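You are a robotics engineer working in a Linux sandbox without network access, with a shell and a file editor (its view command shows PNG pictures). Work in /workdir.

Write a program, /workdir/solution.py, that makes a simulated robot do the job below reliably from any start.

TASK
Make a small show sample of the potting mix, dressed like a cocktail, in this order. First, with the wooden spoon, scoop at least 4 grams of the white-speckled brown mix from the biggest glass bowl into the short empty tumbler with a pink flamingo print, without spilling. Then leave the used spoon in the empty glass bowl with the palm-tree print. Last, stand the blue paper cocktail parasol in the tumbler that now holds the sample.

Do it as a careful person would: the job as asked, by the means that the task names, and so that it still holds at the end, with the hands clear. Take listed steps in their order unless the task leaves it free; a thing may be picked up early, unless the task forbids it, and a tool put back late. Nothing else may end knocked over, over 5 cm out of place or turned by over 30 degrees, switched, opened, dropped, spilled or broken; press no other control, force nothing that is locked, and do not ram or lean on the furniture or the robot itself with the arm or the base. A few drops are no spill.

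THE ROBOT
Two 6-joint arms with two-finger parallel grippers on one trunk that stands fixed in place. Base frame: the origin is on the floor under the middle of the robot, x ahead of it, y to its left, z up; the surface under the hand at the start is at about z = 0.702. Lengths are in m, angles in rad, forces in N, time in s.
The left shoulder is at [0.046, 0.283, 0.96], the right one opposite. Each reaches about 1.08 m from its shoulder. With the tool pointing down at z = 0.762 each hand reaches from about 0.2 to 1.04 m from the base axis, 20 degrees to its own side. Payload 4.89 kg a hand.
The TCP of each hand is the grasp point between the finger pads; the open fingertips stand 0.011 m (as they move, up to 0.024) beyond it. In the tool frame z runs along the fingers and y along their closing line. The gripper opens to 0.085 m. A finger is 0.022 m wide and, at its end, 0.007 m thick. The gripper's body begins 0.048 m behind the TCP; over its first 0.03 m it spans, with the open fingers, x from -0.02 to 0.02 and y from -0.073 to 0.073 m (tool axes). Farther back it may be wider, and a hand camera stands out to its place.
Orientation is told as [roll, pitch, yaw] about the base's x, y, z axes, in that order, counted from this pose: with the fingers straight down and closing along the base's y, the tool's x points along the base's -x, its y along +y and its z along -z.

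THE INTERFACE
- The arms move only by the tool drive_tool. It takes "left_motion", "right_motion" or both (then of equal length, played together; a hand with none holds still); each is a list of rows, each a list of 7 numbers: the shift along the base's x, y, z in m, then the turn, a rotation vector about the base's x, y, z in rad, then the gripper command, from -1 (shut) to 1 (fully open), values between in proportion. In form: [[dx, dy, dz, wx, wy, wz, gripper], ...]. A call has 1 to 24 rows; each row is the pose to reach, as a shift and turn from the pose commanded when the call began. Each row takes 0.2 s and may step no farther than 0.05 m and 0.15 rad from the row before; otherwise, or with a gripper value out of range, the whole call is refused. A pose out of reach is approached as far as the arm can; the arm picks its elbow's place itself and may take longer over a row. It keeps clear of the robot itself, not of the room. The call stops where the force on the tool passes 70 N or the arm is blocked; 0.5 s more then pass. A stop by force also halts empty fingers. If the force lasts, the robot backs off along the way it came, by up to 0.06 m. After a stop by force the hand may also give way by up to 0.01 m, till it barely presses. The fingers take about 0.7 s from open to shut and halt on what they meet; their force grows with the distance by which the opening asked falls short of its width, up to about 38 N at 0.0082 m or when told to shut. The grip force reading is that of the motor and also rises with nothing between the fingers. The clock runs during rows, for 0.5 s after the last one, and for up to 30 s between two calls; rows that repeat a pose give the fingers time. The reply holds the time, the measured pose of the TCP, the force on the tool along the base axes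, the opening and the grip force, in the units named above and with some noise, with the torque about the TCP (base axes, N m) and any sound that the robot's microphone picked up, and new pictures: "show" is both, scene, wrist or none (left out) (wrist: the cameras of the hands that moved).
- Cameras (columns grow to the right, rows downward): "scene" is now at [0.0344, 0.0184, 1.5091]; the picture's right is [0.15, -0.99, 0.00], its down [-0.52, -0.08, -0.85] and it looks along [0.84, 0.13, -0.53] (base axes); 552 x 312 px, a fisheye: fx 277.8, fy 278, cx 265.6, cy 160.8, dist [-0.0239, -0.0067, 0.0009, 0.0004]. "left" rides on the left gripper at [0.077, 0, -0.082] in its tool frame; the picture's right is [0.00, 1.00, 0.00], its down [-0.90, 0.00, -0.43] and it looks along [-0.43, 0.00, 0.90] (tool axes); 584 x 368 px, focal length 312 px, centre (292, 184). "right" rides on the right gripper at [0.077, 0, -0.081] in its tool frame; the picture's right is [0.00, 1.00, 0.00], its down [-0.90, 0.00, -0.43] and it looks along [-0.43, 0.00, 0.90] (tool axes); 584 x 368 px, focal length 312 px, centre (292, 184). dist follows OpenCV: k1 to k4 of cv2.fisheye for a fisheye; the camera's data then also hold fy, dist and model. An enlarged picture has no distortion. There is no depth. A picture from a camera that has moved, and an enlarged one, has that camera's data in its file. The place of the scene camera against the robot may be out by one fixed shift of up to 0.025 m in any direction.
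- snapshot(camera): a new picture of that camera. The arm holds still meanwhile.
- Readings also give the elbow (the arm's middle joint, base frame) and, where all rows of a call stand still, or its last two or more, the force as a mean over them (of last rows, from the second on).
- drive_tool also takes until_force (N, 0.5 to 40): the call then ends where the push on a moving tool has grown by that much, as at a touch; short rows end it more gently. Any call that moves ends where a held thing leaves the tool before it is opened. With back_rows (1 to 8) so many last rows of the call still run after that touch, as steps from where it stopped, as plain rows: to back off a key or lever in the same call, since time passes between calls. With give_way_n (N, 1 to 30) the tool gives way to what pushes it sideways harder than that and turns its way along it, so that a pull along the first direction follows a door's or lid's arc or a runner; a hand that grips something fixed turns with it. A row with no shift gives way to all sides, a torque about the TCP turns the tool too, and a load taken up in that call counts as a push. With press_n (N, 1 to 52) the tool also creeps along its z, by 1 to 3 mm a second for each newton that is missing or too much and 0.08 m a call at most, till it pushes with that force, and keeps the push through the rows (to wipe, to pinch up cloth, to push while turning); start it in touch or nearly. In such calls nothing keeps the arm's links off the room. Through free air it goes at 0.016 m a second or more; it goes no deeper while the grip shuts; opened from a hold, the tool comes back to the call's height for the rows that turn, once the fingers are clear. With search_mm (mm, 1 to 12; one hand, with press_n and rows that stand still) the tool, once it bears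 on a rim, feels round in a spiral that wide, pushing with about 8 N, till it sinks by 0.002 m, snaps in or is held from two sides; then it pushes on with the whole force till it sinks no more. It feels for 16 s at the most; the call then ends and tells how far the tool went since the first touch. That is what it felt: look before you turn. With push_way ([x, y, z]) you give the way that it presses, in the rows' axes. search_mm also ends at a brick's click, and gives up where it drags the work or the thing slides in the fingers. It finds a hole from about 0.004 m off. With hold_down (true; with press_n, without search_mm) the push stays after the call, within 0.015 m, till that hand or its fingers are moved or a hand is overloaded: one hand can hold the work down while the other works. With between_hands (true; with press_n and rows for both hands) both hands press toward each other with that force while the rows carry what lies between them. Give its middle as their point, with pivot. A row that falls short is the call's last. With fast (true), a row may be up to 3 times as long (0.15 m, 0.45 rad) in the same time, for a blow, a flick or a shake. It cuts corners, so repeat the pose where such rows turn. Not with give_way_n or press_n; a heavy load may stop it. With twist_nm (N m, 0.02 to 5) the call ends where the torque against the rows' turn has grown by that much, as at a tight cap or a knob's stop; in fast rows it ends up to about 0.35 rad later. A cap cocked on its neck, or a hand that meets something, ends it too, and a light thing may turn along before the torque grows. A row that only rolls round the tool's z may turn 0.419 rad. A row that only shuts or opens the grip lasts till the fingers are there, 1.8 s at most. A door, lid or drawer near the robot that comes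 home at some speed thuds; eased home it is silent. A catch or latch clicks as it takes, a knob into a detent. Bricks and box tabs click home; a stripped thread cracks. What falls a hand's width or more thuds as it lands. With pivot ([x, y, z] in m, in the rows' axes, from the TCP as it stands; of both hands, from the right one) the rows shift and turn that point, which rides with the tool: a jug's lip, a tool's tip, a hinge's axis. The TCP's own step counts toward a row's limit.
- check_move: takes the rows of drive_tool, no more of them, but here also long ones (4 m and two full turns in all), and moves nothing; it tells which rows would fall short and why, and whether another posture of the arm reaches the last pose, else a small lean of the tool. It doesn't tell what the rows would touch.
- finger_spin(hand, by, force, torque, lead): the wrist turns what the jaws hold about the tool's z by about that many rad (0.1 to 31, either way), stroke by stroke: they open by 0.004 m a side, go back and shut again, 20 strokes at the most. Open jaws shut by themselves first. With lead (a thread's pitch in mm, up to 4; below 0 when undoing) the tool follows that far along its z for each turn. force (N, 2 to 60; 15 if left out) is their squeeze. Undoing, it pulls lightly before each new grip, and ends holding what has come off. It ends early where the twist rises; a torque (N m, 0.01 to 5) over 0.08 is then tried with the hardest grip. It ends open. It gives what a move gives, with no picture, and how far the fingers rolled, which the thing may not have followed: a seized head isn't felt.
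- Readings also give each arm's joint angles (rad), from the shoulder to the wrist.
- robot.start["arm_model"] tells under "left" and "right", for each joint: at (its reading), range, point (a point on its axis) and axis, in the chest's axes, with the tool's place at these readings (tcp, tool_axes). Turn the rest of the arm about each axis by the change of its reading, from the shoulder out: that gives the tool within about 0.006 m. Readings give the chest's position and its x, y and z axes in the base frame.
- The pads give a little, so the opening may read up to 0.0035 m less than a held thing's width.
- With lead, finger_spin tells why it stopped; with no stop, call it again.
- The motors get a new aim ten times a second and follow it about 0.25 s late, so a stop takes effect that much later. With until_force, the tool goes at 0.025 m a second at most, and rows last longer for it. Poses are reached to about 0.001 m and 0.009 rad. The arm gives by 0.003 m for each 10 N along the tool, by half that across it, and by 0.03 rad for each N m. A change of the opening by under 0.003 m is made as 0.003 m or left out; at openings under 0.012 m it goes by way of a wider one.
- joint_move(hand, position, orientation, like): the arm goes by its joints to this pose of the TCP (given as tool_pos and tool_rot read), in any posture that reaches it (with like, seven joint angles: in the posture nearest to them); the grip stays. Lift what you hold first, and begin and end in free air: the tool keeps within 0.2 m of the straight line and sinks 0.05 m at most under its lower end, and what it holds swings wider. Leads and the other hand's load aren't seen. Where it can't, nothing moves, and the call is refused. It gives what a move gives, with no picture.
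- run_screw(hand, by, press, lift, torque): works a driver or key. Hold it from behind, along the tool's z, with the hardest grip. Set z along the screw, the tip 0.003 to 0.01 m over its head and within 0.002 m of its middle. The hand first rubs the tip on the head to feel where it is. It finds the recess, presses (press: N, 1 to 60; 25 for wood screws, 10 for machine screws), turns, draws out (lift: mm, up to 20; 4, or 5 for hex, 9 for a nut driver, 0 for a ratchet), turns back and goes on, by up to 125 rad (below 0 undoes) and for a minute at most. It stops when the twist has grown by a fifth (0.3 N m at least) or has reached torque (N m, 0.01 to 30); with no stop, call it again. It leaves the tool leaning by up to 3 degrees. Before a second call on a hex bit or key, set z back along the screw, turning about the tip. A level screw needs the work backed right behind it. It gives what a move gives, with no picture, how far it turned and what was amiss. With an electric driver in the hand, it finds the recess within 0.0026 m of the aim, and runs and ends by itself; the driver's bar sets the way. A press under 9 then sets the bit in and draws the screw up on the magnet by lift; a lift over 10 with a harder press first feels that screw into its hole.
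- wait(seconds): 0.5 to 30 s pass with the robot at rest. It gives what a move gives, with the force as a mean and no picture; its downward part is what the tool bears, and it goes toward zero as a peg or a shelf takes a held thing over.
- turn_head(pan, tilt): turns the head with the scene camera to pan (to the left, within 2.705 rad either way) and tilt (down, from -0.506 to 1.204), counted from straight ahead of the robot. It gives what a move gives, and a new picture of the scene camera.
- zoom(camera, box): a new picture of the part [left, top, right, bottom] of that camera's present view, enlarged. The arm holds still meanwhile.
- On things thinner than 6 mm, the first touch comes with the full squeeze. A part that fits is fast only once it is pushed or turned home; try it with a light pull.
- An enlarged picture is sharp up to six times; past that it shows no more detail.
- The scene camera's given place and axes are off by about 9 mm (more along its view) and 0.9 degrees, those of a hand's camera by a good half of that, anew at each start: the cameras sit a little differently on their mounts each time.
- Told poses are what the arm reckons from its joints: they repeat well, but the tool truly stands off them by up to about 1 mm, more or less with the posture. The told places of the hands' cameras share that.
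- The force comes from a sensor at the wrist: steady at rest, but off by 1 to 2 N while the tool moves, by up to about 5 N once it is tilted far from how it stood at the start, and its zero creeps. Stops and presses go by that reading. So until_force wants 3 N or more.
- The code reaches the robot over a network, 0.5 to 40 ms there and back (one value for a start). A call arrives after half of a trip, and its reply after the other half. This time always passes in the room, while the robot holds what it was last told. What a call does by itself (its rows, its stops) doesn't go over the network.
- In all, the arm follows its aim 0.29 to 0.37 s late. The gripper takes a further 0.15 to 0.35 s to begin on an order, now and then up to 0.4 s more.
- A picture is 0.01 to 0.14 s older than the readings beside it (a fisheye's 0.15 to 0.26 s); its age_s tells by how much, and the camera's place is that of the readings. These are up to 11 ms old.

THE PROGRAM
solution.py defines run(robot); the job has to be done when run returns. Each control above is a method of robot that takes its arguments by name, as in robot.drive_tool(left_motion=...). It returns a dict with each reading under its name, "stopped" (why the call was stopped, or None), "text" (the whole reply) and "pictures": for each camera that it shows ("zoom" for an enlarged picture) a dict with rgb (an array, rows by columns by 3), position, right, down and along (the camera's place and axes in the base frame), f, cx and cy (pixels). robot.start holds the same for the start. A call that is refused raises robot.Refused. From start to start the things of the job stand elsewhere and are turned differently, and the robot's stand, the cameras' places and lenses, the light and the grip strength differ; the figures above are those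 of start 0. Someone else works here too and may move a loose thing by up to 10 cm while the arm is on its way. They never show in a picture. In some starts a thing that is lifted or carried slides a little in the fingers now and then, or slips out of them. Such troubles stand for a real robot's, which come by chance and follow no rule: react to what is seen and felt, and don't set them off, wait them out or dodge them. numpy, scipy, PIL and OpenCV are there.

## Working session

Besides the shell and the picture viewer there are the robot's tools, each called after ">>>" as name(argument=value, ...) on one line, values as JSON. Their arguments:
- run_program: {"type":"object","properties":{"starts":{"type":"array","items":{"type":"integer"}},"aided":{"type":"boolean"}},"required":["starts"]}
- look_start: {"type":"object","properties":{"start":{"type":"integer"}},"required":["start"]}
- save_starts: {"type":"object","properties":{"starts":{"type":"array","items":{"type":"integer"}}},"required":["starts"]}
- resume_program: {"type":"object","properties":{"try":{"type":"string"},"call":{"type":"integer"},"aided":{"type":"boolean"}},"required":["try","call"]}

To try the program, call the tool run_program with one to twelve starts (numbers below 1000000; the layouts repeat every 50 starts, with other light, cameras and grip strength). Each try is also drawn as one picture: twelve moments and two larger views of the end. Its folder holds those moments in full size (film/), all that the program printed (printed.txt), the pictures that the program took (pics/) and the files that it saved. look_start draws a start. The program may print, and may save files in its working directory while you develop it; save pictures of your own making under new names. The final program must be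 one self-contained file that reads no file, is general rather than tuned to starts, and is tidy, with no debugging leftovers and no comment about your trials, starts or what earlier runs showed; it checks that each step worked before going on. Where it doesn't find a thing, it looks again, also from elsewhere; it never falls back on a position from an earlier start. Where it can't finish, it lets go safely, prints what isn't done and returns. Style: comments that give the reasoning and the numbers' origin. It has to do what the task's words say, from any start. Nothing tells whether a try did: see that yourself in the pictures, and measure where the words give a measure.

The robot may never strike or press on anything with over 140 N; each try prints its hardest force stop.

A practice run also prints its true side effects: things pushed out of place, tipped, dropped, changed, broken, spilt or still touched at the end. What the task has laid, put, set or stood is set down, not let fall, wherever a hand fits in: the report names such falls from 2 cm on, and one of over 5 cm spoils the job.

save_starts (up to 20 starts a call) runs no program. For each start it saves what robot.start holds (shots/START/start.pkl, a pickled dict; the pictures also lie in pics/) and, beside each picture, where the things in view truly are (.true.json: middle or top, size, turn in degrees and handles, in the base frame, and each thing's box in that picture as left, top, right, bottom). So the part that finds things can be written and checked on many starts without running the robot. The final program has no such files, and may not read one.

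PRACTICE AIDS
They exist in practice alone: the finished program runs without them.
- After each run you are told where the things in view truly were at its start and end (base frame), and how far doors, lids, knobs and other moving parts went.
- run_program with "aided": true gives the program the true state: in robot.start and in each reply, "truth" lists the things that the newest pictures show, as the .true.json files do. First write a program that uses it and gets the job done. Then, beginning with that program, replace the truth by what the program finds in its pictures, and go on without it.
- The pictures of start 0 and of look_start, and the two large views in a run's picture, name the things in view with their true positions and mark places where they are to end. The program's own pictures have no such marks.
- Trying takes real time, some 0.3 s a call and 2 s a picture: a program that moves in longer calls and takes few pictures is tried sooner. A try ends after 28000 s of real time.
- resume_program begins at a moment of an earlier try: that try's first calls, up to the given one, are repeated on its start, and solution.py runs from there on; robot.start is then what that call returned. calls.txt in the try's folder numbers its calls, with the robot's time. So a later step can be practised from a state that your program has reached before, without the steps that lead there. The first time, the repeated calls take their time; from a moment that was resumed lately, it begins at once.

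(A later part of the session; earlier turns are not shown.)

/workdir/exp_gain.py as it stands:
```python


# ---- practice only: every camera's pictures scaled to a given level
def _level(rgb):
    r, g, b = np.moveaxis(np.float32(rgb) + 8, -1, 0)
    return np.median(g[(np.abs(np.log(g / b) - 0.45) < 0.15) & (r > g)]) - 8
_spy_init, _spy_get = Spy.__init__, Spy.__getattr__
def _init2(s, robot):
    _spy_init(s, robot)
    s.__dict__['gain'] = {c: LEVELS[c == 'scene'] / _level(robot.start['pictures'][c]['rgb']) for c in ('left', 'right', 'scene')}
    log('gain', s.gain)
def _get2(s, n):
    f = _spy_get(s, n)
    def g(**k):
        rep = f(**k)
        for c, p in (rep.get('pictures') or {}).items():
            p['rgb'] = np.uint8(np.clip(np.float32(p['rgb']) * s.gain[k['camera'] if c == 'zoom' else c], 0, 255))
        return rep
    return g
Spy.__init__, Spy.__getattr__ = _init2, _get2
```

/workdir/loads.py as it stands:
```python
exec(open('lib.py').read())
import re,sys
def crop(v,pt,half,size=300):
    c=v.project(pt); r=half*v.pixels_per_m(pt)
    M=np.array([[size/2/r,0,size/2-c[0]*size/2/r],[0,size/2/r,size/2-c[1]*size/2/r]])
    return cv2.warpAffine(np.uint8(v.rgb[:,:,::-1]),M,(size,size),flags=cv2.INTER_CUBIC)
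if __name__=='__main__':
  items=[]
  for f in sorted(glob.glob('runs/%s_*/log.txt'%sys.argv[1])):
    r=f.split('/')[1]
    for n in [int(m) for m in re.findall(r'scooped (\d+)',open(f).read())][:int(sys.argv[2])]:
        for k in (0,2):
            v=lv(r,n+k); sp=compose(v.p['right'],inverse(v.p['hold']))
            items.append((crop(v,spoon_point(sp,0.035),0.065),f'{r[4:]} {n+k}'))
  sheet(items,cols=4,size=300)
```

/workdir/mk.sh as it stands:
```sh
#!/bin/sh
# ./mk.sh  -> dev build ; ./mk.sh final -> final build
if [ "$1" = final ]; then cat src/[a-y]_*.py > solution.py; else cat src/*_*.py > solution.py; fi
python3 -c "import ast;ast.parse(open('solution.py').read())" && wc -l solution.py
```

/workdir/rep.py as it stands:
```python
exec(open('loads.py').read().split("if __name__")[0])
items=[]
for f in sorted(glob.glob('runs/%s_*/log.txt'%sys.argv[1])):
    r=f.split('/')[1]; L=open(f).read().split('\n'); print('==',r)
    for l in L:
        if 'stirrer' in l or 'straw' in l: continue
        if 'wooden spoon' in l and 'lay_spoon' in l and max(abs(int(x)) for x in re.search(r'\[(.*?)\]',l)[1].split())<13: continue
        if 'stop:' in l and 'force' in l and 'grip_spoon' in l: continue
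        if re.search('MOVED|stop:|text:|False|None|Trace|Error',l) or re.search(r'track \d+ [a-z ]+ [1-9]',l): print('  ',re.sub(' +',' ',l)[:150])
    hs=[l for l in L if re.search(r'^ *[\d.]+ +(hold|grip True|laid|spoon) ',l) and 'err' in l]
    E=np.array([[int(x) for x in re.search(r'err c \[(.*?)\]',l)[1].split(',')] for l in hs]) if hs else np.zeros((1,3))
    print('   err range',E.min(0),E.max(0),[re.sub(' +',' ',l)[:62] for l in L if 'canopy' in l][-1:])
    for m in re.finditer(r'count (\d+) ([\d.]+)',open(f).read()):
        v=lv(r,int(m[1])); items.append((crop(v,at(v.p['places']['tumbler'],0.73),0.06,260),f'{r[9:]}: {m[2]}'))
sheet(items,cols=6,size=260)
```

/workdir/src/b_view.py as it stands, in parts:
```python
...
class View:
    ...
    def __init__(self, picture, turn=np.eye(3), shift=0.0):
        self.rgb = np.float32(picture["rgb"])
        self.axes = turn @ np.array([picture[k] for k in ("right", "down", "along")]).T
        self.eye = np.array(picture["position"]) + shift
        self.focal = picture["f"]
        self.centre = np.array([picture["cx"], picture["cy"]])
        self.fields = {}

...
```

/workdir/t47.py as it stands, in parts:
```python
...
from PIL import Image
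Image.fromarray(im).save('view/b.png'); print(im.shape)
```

View /workdir/view/a.png

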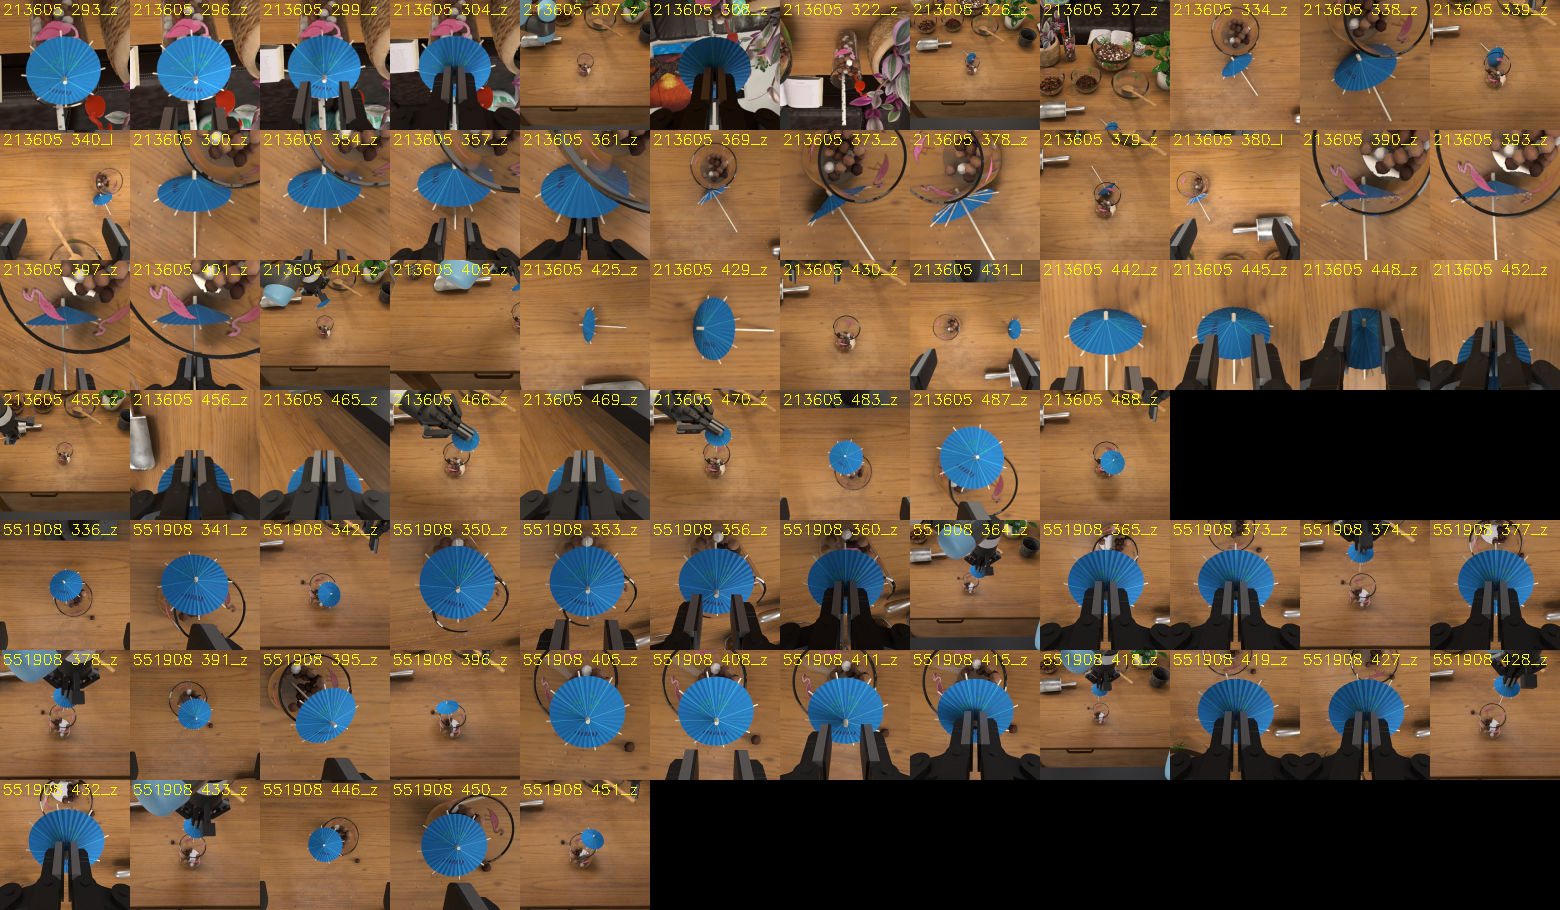

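>>> run_program(starts=[193900,58319,467641,705354,213605,551908], aided=true)

```text
start 193900: the program ran to its end; ended at 252 s after 316 calls; force stops 0; side effects: none; picture: runs/118_start193900/film.png
truly, at the start (base frame, m): wooden spoon middle [0.545, -0.165, 0.71], turned 88.0 degrees; big palm-print bowl middle [0.9, -0.106, 0.758], turned -90.0 degrees; flamingo tumbler middle [0.387, -0.022, 0.745], turned 75.0 degrees; medium palm-print bowl middle [0.675, -0.175, 0.742], turned -85.0 degrees; paper cocktail parasol middle [0.921, 0.119, 0.83], turned -85.0 degrees; small nursery pot middle [0.595, -0.42, 0.744], turned -90.0 degrees; potted climbing plant middle [0.79, -0.37, 0.815], turned -90.0 degrees; small flamingo bowl middle [0.71, 0.195, 0.738], turned -35.0 degrees; flour scoop middle [0.565, 0.13, 0.723], turned -86.0 degrees; plain glass tumbler middle [0.615, 0.325, 0.745], turned -20.0 degrees; palm-print tumbler middle [0.74, 0.335, 0.745], turned 0.0 degrees; small palm-print bowl middle [0.725, 0.025, 0.738], turned -70.0 degrees; flamingo stirrer middle [0.938, 0.129, 0.808], turned -89.0 degrees; kitchen scale middle [0.635, -0.625, 0.711], turned -90.0 degrees; spotted paper straw middle [0.942, 0.115, 0.825], turned -88.0 degrees
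truly, at the end (base frame, m): wooden spoon middle [0.599, -0.194, 0.789], turned 15.0 degrees; big palm-print bowl middle [0.9, -0.106, 0.758], turned -90.0 degrees; flamingo tumbler middle [0.387, -0.022, 0.745], turned 75.0 degrees; medium palm-print bowl middle [0.675, -0.175, 0.742], turned -85.0 degrees; paper cocktail parasol middle [0.365, -0.034, 0.76], turned -84.0 degrees; small nursery pot middle [0.595, -0.42, 0.744], turned -90.0 degrees
truly, parts that move: left table drawer slides from 0 (shut) to 300 (open) mm: 0 at the start, 0 to 0 on the way, 0 at the end; right table drawer slides from 0 (shut) to 300 (open) mm: 0 at the start, 0 to 0 on the way, 0 at the end; pull-out reading board slides from 0 (shut) to 150 (open) mm: 150 at the start, 150 to 150 on the way, 150 at the end
count 12.2
Done.

start 58319: the program ran to its end; ended at 315 s after 416 calls; force stops 0; side effects: none; picture: runs/118_start58319/film.png
truly, at the start (base frame, m): wooden spoon middle [0.495, -0.165, 0.71], turned 88.0 degrees; big palm-print bowl middle [0.85, -0.106, 0.758], turned -90.0 degrees; flamingo tumbler middle [0.308, -0.058, 0.745], turned -37.0 degrees; medium palm-print bowl middle [0.625, -0.175, 0.742], turned -85.0 degrees; paper cocktail parasol middle [0.871, 0.119, 0.83], turned -85.0 degrees; small nursery pot middle [0.545, -0.42, 0.744], turned -90.0 degrees; flour scoop middle [0.515, 0.13, 0.723], turned -86.0 degrees; potted climbing plant middle [0.74, -0.37, 0.815], turned -90.0 degrees; small flamingo bowl middle [0.66, 0.195, 0.738], turned -35.0 degrees; small palm-print bowl middle [0.675, 0.025, 0.738], turned -70.0 degrees; plain glass tumbler middle [0.565, 0.325, 0.745], turned -20.0 degrees; palm-print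 tumbler middle [0.69, 0.335, 0.745], turned 0.0 degrees; tall flamingo glass middle [0.879, 0.12, 0.782], turned -90.0 degrees
truly, at the end (base frame, m): wooden spoon middle [0.551, -0.197, 0.789], turned 15.0 degrees; big palm-print bowl middle [0.85, -0.106, 0.758], turned -90.0 degrees; flamingo tumbler middle [0.308, -0.058, 0.745], turned -37.0 degrees; medium palm-print bowl middle [0.625, -0.175, 0.742], turned -85.0 degrees; paper cocktail parasol middle [0.288, -0.073, 0.76], turned -92.0 degrees; small nursery pot middle [0.545, -0.42, 0.744], turned -90.0 degrees; plain glass tumbler middle [0.565, 0.325, 0.745], turned -20.0 degrees
truly, parts that move: left table drawer slides from 0 (shut) to 300 (open) mm: 0 at the start, 0 to 0 on the way, 0 at the end; right table drawer slides from 0 (shut) to 300 (open) mm: 0 at the start, 0 to 0 on the way, 0 at the end; pull-out reading board slides from 0 (shut) to 150 (open) mm: 150 at the start, 150 to 150 on the way, 150 at the end
count 13.0
Done.

start 467641: the program ran to its end; ended at 417 s after 499 calls; force stops 0; side effects: none; picture: runs/118_start467641/film.png
truly, at the start (base frame, m): wooden spoon middle [0.545, -0.115, 0.71], turned 88.0 degrees; big palm-print bowl middle [0.9, -0.056, 0.758], turned -90.0 degrees; flamingo tumbler middle [0.448, 0.054, 0.745], turned -19.0 degrees; medium palm-print bowl middle [0.675, -0.125, 0.742], turned -85.0 degrees; paper cocktail parasol middle [0.921, 0.169, 0.83], turned -85.0 degrees; potted climbing plant middle [0.79, -0.32, 0.815], turned -90.0 degrees; small nursery pot middle [0.595, -0.37, 0.744], turned -90.0 degrees; small flamingo bowl middle [0.71, 0.245, 0.738], turned -35.0 degrees; plain glass tumbler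 middle [0.615, 0.375, 0.745], turned -20.0 degrees; palm-print tumbler middle [0.74, 0.385, 0.745], turned 0.0 degrees; flour scoop middle [0.565, 0.18, 0.723], turned -86.0 degrees; flamingo stirrer middle [0.938, 0.179, 0.808], turned -89.0 degrees; potted tradescantia middle [0.909, 0.308, 0.863], turned -90.0 degrees; spotted paper straw middle [0.942, 0.165, 0.825], turned -88.0 degrees; small palm-print bowl middle [0.725, 0.075, 0.738], turned -70.0 degrees; tall flamingo glass middle [0.929, 0.17, 0.782], turned -90.0 degrees
truly, at the end (base frame, m): wooden spoon middle [0.585, -0.197, 0.789], turned 15.0 degrees; big palm-print bowl middle [0.9, -0.056, 0.758], turned -90.0 degrees; flamingo tumbler middle [0.448, 0.054, 0.745], turned -19.0 degrees; medium palm-print bowl middle [0.661, -0.179, 0.742], turned -84.0 degrees; paper cocktail parasol middle [0.426, 0.041, 0.76], turned -87.0 degrees; small nursery pot middle [0.595, -0.37, 0.744], turned -90.0 degrees; plain glass tumbler middle [0.615, 0.375, 0.745], turned -20.0 degrees
truly, parts that move: kitchen scale tare button slides from 0 (shut) to 2 (open) mm: -0 at the start, -0 to -0 on the way, -0 at the end; left table drawer slides from 0 (shut) to 300 (open) mm: 0 at the start, 0 to 0 on the way, 0 at the end; right table drawer slides from 0 (shut) to 300 (open) mm: 0 at the start, 0 to 0 on the way, 0 at the end; pull-out reading board slides from 0 (shut) to 150 (open) mm: 150 at the start, 150 to 150 on the way, 150 at the end
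count 12.0
count 18.4
Done.

start 705354: the program ran to its end; ended at 318 s after 403 calls; force stops 0; side effects: none; picture: runs/118_start705354/film.png
truly, at the start (base frame, m): wooden spoon middle [0.595, -0.115, 0.71], turned 88.0 degrees; big palm-print bowl middle [0.95, -0.056, 0.758], turned -90.0 degrees; flamingo tumbler middle [0.426, 0.004, 0.745], turned -168.0 degrees; medium palm-print bowl middle [0.725, -0.125, 0.742], turned -85.0 degrees; paper cocktail parasol middle [0.971, 0.169, 0.83], turned -85.0 degrees; potted climbing plant middle [0.84, -0.32, 0.815], turned -90.0 degrees; small nursery pot middle [0.645, -0.37, 0.744], turned -90.0 degrees; flour scoop middle [0.615, 0.18, 0.723], turned -86.0 degrees; small flamingo bowl middle [0.76, 0.245, 0.738], turned -35.0 degrees; plain glass tumbler middle [0.665, 0.375, 0.745], turned -20.0 degrees; small palm-print bowl middle [0.775, 0.075, 0.738], turned -70.0 degrees; palm-print tumbler middle [0.79, 0.385, 0.745], turned 0.0 degrees; kitchen scale middle [0.685, -0.575, 0.711], turned -90.0 degrees
truly, at the end (base frame, m): wooden spoon middle [0.589, -0.178, 0.789], turned 17.0 degrees; big palm-print bowl middle [0.95, -0.056, 0.758], turned -90.0 degrees; flamingo tumbler middle [0.426, 0.004, 0.745], turned -168.0 degrees; medium palm-print bowl middle [0.664, -0.155, 0.742], turned -84.0 degrees; paper cocktail parasol middle [0.406, -0.008, 0.759], turned -86.0 degrees
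truly, parts that move: left table drawer slides from 0 (shut) to 300 (open) mm: 0 at the start, 0 to 0 on the way, 0 at the end; right table drawer slides from 0 (shut) to 300 (open) mm: 0 at the start, 0 to 0 on the way, 0 at the end; pull-out reading board slides from 0 (shut) to 150 (open) mm: 150 at the start, 150 to 150 on the way, 150 at the end
count 14.6
Done.

start 213605: the program ran to its end; ended at 249 s after 316 calls; force stops 0; side effects: none; picture: runs/118_start213605/film.png
truly, at the start (base frame, m): wooden spoon middle [0.545, -0.115, 0.71], turned 88.0 degrees; big palm-print bowl middle [0.9, -0.056, 0.758], turned -90.0 degrees; flamingo tumbler middle [0.413, -0.037, 0.745], turned -17.0 degrees; medium palm-print bowl middle [0.675, -0.125, 0.742], turned -85.0 degrees; small nursery pot middle [0.595, -0.37, 0.744], turned -90.0 degrees; potted climbing plant middle [0.79, -0.32, 0.815], turned -90.0 degrees; flour scoop middle [0.565, 0.18, 0.723], turned -86.0 degrees; small palm-print bowl middle [0.725, 0.075, 0.738], turned -70.0 degrees; small flamingo bowl middle [0.71, 0.245, 0.738], turned -35.0 degrees; plain glass tumbler middle [0.615, 0.375, 0.745], turned -20.0 degrees; kitchen scale middle [0.635, -0.575, 0.711], turned -90.0 degrees; kitchen scale tare button middle [0.549, -0.63, 0.721], slid to -0.0 (shut 0.0, open 0.002); palm-print tumbler middle [0.74, 0.385, 0.745], turned 0.0 degrees; left table drawer middle [0.455, 0.057, 0.597], slid to 0.0 (shut 0.0, open 0.3)
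truly, at the end (base frame, m): wooden spoon middle [0.601, -0.151, 0.789], turned 19.0 degrees; big palm-print bowl middle [0.9, -0.056, 0.758], turned -90.0 degrees; flamingo tumbler middle [0.413, -0.037, 0.745], turned -17.0 degrees; medium palm-print bowl middle [0.675, -0.125, 0.742], turned -85.0 degrees; paper cocktail parasol middle [0.392, -0.05, 0.76], turned -83.0 degrees; small nursery pot middle [0.595, -0.37, 0.744], turned -90.0 degrees; plain glass tumbler middle [0.615, 0.375, 0.745], turned -20.0 degrees
truly, parts that move: kitchen scale tare button slides from 0 (shut) to 2 (open) mm: -0 at the start, -0 to -0 on the way, -0 at the end; left table drawer slides from 0 (shut) to 300 (open) mm: 0 at the start, 0 to 0 on the way, 0 at the end; right table drawer slides from 0 (shut) to 300 (open) mm: 0 at the start, 0 to 0 on the way, 0 at the end; pull-out reading board slides from 0 (shut) to 150 (open) mm: 150 at the start, 150 to 150 on the way, 150 at the end
count 14.0
Done.

start 551908: the program ran to its end; ended at 370 s after 433 calls; force stops 0; side effects: none; picture: runs/118_start551908/film.png
truly, at the start (base frame, m): wooden spoon middle [0.505, -0.204, 0.71], turned -83.0 degrees; big palm-print bowl middle [0.9, -0.106, 0.758], turned -90.0 degrees; flamingo tumbler middle [0.387, -0.084, 0.745], turned 21.0 degrees; medium palm-print bowl middle [0.675, -0.175, 0.742], turned -85.0 degrees; paper cocktail parasol middle [0.921, 0.119, 0.83], turned -85.0 degrees; small nursery pot middle [0.595, -0.42, 0.744], turned -90.0 degrees; potted climbing plant middle [0.79, -0.37, 0.815], turned -90.0 degrees; flour scoop middle [0.565, 0.13, 0.723], turned -86.0 degrees; kitchen scale middle [0.635, -0.625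, 0.711], turned -90.0 degrees; small flamingo bowl middle [0.71, 0.195, 0.738], turned -35.0 degrees; small palm-print bowl middle [0.725, 0.025, 0.738], turned -70.0 degrees; kitchen scale tare button middle [0.549, -0.68, 0.721], slid to -0.0 (shut 0.0, open 0.002); plain glass tumbler middle [0.615, 0.325, 0.745], turned -20.0 degrees; palm-print tumbler middle [0.74, 0.335, 0.745], turned 0.0 degrees
truly, at the end (base frame, m): wooden spoon middle [0.6, -0.196, 0.789], turned 15.0 degrees; big palm-print bowl middle [0.9, -0.106, 0.758], turned -90.0 degrees; flamingo tumbler middle [0.387, -0.084, 0.745], turned 21.0 degrees; medium palm-print bowl middle [0.675, -0.175, 0.742], turned -85.0 degrees; paper cocktail parasol middle [0.365, -0.098, 0.76], turned -85.0 degrees; small nursery pot middle [0.595, -0.42, 0.744], turned -90.0 degrees
truly, parts that move: kitchen scale tare button slides from 0 (shut) to 2 (open) mm: -0 at the start, -0 to -0 on the way, -0 at the end; left table drawer slides from 0 (shut) to 300 (open) mm: 0 at the start, 0 to 0 on the way, 0 at the end; right table drawer slides from 0 (shut) to 300 (open) mm: 0 at the start, 0 to 0 on the way, 0 at the end; pull-out reading board slides from 0 (shut) to 150 (open) mm: 150 at the start, 150 to 150 on the way, 150 at the end
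count 10.7
count 16.7
Done.
```

```bash
cd /workdir; python3 rep.py 118 | grep -v 'None q\|force .*lay_spoon\|force stand_parasol>set_parasol\|thud\|err range' | cut -c1-130 | head -50; cat > t54.py <<'EOF'
import glob,json,os,cv2,numpy as np,sys
ims=[]
for r in sys.argv[1:]:
    fs=sorted(glob.glob(f'runs/{r}/pics/*_zoom.json')); J=[json.load(open(f)) for f in fs]
    k=[i for i,j in enumerate(J) if 1.05<j['position'][2]<1.1 and j['f']>1000 and j['position'][0]<0.55][0]
    for i in (k-5,k-4,k-1):
        im=cv2.imread(fs[i][:-4]+'png'); h,w=im.shape[:2]
        if i<k-1: im=im[int(h*.35):int(h*.85),int(w*.15):int(w*.65)]
        else: im=im[int(h*.2):int(h*.8),int(w*.2):int(w*.8)]
        im=cv2.resize(im,(260,260),interpolation=cv2.INTER_CUBIC); cv2.putText(im,r[9:]+' '+os.path.basename(fs[i])[:3],(2,14),0,0.5,(0,255,255),1); ims.append(im)
ims+=[0*ims[0]]*(-len(ims)%6)
cv2.imwrite('view/b.png',np.vstack([np.hstack(ims[i:i+6]) for i in range(0,len(ims),6)]))
EOF
python3 t54.py 117_start551908 113_start297849 113_start503362 112_start759225
```

```text
== 118_start193900
== 118_start213605
== 118_start467641
    48.6 * MOVED medium palm-print bowl [ -6 -22 0] tilt 0 fill_tumbler>take_spoon_to_work>carry_spoon>grip_spoon>close_in
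    48.6 * MOVED medium palm-print bowl [ -3 -12 0] tilt 0 fill_tumbler>take_spoon_to_work>carry_spoon>grip_spoon>close_in>spoon_l
    48.6 * MOVED medium palm-print bowl [ -5 -20 0] tilt 0 fill_tumbler>take_spoon_to_work>carry_spoon>grip_spoon>close_in
    49.8 track 12 empty bowl 55 q 0.39 [-1 3]
    49.8 still 12 False
    51.0 grip False [-250 18] 0.0 [0 0] -0.0 0.0276
    94.2 stop: stopped in row 4 (right hand): the force fill_tumbler>take_spoon_to_work>carry_spoon
== 118_start551908
    48.2 * MOVED wooden spoon [-45 -42 0] tilt 0 fill_tumbler>take_spoon_to_work>carry_spoon>grip_spoon>close_in
    48.2 still 14 False
    50.1 grip False [-220 18] 0.0 [0 0] -0.0 0.0288
== 118_start58319
   274.3 parasol taken False 0.0201 
== 118_start705354
    48.4 * MOVED medium palm-print bowl [-55 -26 0] tilt 0 fill_tumbler>take_spoon_to_work>carry_spoon>grip_spoon>close_in
    48.4 track 12 empty bowl 56 q 0.49 [7 3]
    48.4 still 12 False
    48.4 * MOVED medium palm-print bowl [-6 -4 0] tilt 0 fill_tumbler>take_spoon_to_work>carry_spoon>grip_spoon>close_in
    49.6 grip False [-250 18] 0.0 [0 0] -0.0 0.0285
    59.3 track 13 empty bowl 13 q 0.51 [1 1]
    90.9 stop: stopped in row 4 (right hand): the force fill_tumbler>take_spoon_to_work>carry_spoon
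```

View /workdir/view/b.png

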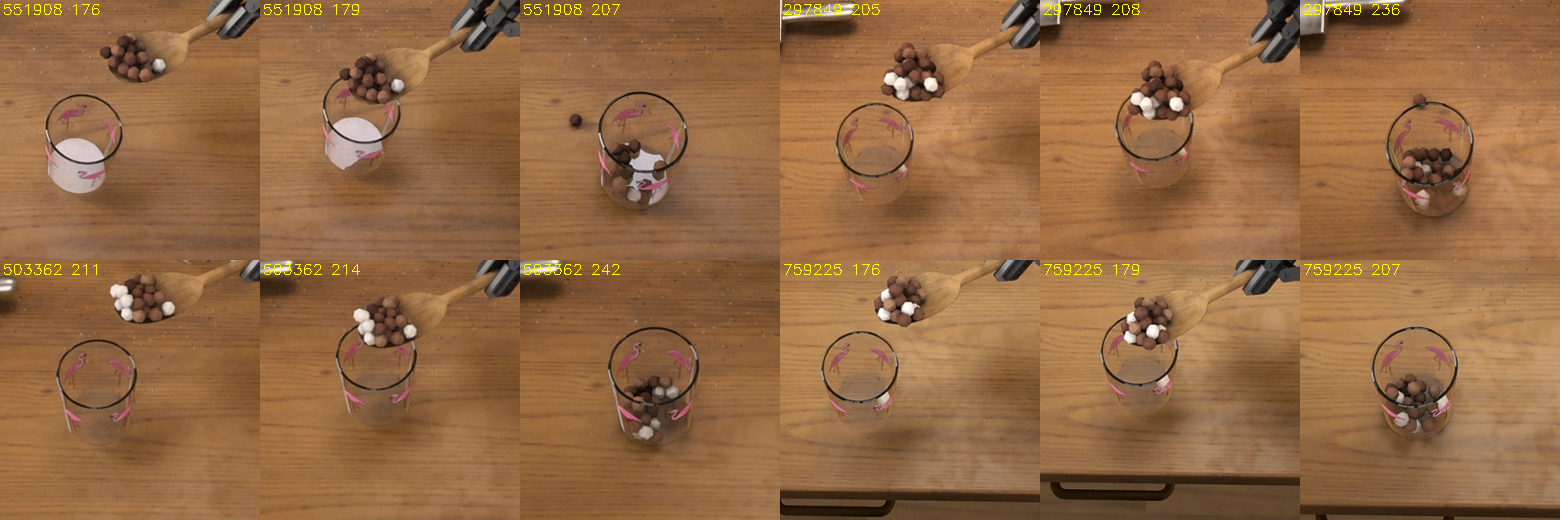

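```bash
cd /workdir; cp -r src src_bak19; ./mk.sh final; cp solution.py final_v6.py; ./mk.sh; (cat exp_gain.py; echo "LEVELS = (70, 55)") >> solution.py
```

```text
1600 solution.py
1685 solution.py
```

>>> run_program(starts=[703806,152909,350915,384672], aided=true)

```text
start 703806: the program ran to its end; ended at 240 s after 335 calls; force stops 0; side effects: none; picture: runs/119_start703806/film.png
truly, at the start (base frame, m): wooden spoon middle [0.595, -0.065, 0.71], turned 88.0 degrees; big palm-print bowl middle [0.95, -0.006, 0.758], turned -90.0 degrees; flamingo tumbler middle [0.491, 0.088, 0.745], turned -26.0 degrees; medium palm-print bowl middle [0.725, -0.075, 0.742], turned -85.0 degrees; paper cocktail parasol middle [0.971, 0.219, 0.83], turned -85.0 degrees; potted climbing plant middle [0.84, -0.27, 0.815], turned -90.0 degrees; small nursery pot middle [0.645, -0.32, 0.744], turned -90.0 degrees; flour scoop middle [0.615, 0.23, 0.723], turned -86.0 degrees; plain glass tumbler middle [0.665, 0.425, 0.745], turned -20.0 degrees; small flamingo bowl middle [0.76, 0.295, 0.738], turned -35.0 degrees; small palm-print bowl middle [0.775, 0.125, 0.738], turned -70.0 degrees; palm-print tumbler middle [0.79, 0.435, 0.745], turned 0.0 degrees
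truly, at the end (base frame, m): wooden spoon middle [0.653, -0.106, 0.789], turned 22.0 degrees; big palm-print bowl middle [0.95, -0.006, 0.758], turned -90.0 degrees; flamingo tumbler middle [0.491, 0.088, 0.745], turned -26.0 degrees; medium palm-print bowl middle [0.725, -0.075, 0.742], turned -85.0 degrees; paper cocktail parasol middle [0.47, 0.076, 0.759], turned -84.0 degrees
truly, parts that move: left table drawer slides from 0 (shut) to 300 (open) mm: 0 at the start, 0 to 0 on the way, 0 at the end; right table drawer slides from 0 (shut) to 300 (open) mm: 0 at the start, 0 to 0 on the way, 0 at the end; pull-out reading board slides from 0 (shut) to 150 (open) mm: 150 at the start, 150 to 150 on the way, 150 at the end
count 14.9
Done.

start 152909: the program ran to its end; ended at 271 s after 374 calls; force stops 0; side effects: none; picture: runs/119_start152909/film.png
truly, at the start (base frame, m): wooden spoon middle [0.545, -0.065, 0.71], turned 88.0 degrees; big palm-print bowl middle [0.9, -0.006, 0.758], turned -90.0 degrees; flamingo tumbler middle [0.4, 0.021, 0.745], turned 151.0 degrees; medium palm-print bowl middle [0.675, -0.075, 0.742], turned -85.0 degrees; paper cocktail parasol middle [0.921, 0.219, 0.83], turned -85.0 degrees; potted climbing plant middle [0.79, -0.27, 0.815], turned -90.0 degrees; small nursery pot middle [0.595, -0.32, 0.744], turned -90.0 degrees; flour scoop middle [0.565, 0.23, 0.723], turned -86.0 degrees; small flamingo bowl middle [0.71, 0.295, 0.738], turned -35.0 degrees; plain glass tumbler middle [0.615, 0.425, 0.745], turned -20.0 degrees; small palm-print bowl middle [0.725, 0.125, 0.738], turned -70.0 degrees; palm-print tumbler middle [0.74, 0.435, 0.745], turned 0.0 degrees; flamingo stirrer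 middle [0.938, 0.229, 0.808], turned -89.0 degrees; spotted paper straw middle [0.942, 0.215, 0.825], turned -88.0 degrees; kitchen scale middle [0.635, -0.525, 0.711], turned -90.0 degrees; potted tradescantia middle [0.909, 0.358, 0.863], turned -90.0 degrees
truly, at the end (base frame, m): wooden spoon middle [0.603, -0.106, 0.789], turned 23.0 degrees; big palm-print bowl middle [0.9, -0.006, 0.758], turned -90.0 degrees; flamingo tumbler middle [0.4, 0.021, 0.745], turned 151.0 degrees; medium palm-print bowl middle [0.675, -0.075, 0.742], turned -85.0 degrees; paper cocktail parasol middle [0.424, 0.032, 0.76], turned -87.0 degrees; plain glass tumbler middle [0.615, 0.425, 0.745], turned -20.0 degrees; small nursery pot middle [0.595, -0.32, 0.744], turned -90.0 degrees; kitchen scale tare button middle [0.549, -0.58, 0.721], slid to -0.0 (shut 0.0, open 0.002)
truly, parts that move: kitchen scale tare button slides from 0 (shut) to 2 (open) mm: -0 at the start, -0 to -0 on the way, -0 at the end; left table drawer slides from 0 (shut) to 300 (open) mm: 0 at the start, 0 to 0 on the way, 0 at the end; right table drawer slides from 0 (shut) to 300 (open) mm: 0 at the start, 0 to 0 on the way, 0 at the end
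count 13.5
Done.

start 350915: the program ran to its end; ended at 248 s after 316 calls; force stops 0; side effects: none; picture: runs/119_start350915/film.png
truly, at the start (base frame, m): wooden spoon middle [0.545, -0.165, 0.71], turned 88.0 degrees; big palm-print bowl middle [0.9, -0.105, 0.758], turned -90.0 degrees; flamingo tumbler middle [0.37, -0.064, 0.745], turned -128.0 degrees; medium palm-print bowl middle [0.675, -0.175, 0.742], turned -85.0 degrees; paper cocktail parasol middle [0.921, 0.12, 0.83], turned -85.0 degrees; small nursery pot middle [0.595, -0.42, 0.744], turned -90.0 degrees; small flamingo bowl middle [0.71, 0.195, 0.738], turned -35.0 degrees; potted climbing plant middle [0.79, -0.37, 0.815], turned -90.0 degrees; plain glass tumbler middle [0.615, 0.325, 0.745], turned -20.0 degrees; flour scoop middle [0.565, 0.13, 0.723], turned -86.0 degrees; palm-print tumbler middle [0.74, 0.335, 0.745], turned 0.0 degrees; flamingo stirrer middle [0.938, 0.129, 0.808], turned -89.0 degrees; small palm-print bowl middle [0.725, 0.025, 0.738], turned -70.0 degrees; spotted paper straw middle [0.942, 0.115, 0.825], turned -88.0 degrees; potted tradescantia middle [0.909, 0.259, 0.863], turned -90.0 degrees; tall flamingo glass middle [0.929, 0.121, 0.782], turned -90.0 degrees
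truly, at the end (base frame, m): wooden spoon middle [0.6, -0.196, 0.789], turned 14.0 degrees; big palm-print bowl middle [0.9, -0.105, 0.758], turned -90.0 degrees; flamingo tumbler middle [0.37, -0.064, 0.745], turned -128.0 degrees; medium palm-print bowl middle [0.675, -0.175, 0.742], turned -85.0 degrees; paper cocktail parasol middle [0.347, -0.077, 0.76], turned -84.0 degrees; small nursery pot middle [0.595, -0.42, 0.744], turned -90.0 degrees
truly, parts that move: left table drawer slides from 0 (shut) to 300 (open) mm: 0 at the start, 0 to 0 on the way, 0 at the end; right table drawer slides from 0 (shut) to 300 (open) mm: 0 at the start, 0 to 0 on the way, 0 at the end; pull-out reading board slides from 0 (shut) to 150 (open) mm: 150 at the start, 150 to 150 on the way, 150 at the end
count 12.4
Done.

start 384672: the program ran to its end; ended at 255 s after 321 calls; force stops 0; side effects: none; picture: runs/119_start384672/film.png
truly, at the start (base frame, m): wooden spoon middle [0.595, -0.115, 0.71], turned 88.0 degrees; big palm-print bowl middle [0.95, -0.056, 0.758], turned -90.0 degrees; flamingo tumbler middle [0.37, -0.001, 0.745], turned -80.0 degrees; medium palm-print bowl middle [0.725, -0.125, 0.742], turned -85.0 degrees; paper cocktail parasol middle [0.971, 0.169, 0.83], turned -85.0 degrees; small nursery pot middle [0.645, -0.37, 0.744], turned -90.0 degrees; potted climbing plant middle [0.84, -0.32, 0.815], turned -90.0 degrees; flour scoop middle [0.615, 0.18, 0.723], turned -86.0 degrees; plain glass tumbler middle [0.665, 0.375, 0.745], turned -20.0 degrees; small flamingo bowl middle [0.76, 0.245, 0.738], turned -35.0 degrees; kitchen scale middle [0.685, -0.575, 0.711], turned -90.0 degrees; small palm-print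 bowl middle [0.775, 0.075, 0.738], turned -70.0 degrees
truly, at the end (base frame, m): wooden spoon middle [0.653, -0.149, 0.788], turned 18.0 degrees; big palm-print bowl middle [0.95, -0.056, 0.758], turned -90.0 degrees; flamingo tumbler middle [0.37, -0.001, 0.745], turned -80.0 degrees; medium palm-print bowl middle [0.725, -0.125, 0.742], turned -85.0 degrees; paper cocktail parasol middle [0.348, -0.01, 0.759], turned -85.0 degrees
truly, parts that move: left table drawer slides from 0 (shut) to 300 (open) mm: 0 at the start, 0 to 0 on the way, 0 at the end; right table drawer slides from 0 (shut) to 300 (open) mm: 0 at the start, 0 to 0 on the way, 0 at the end
count 13.4
Done.
```

```bash
cd /workdir; ./mk.sh final; cmp solution.py final_v6.py && diff final_v5.py solution.py; awk 'length>112' solution.py | wc -l
```

```text
1600 solution.py
218,219c218,221
<         red = rg - 0.7 * gb
<         red -= np.median(np.append(red[(abs(gb - 0.45) < 0.15) & (abs(red) < 0.15)], 0))
---
>         red, bright = rg - 0.7 * gb, r > np.log(255)
>         red -= np.median(np.append(red[(abs(gb - 0.45) < 0.15) & (abs(red) < 0.15) & ~bright], 0))
>         # In bright light, red is cut off at 255, so a lack of it there means nothing.
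>         red[bright & (red < 0)] = 0
0
```

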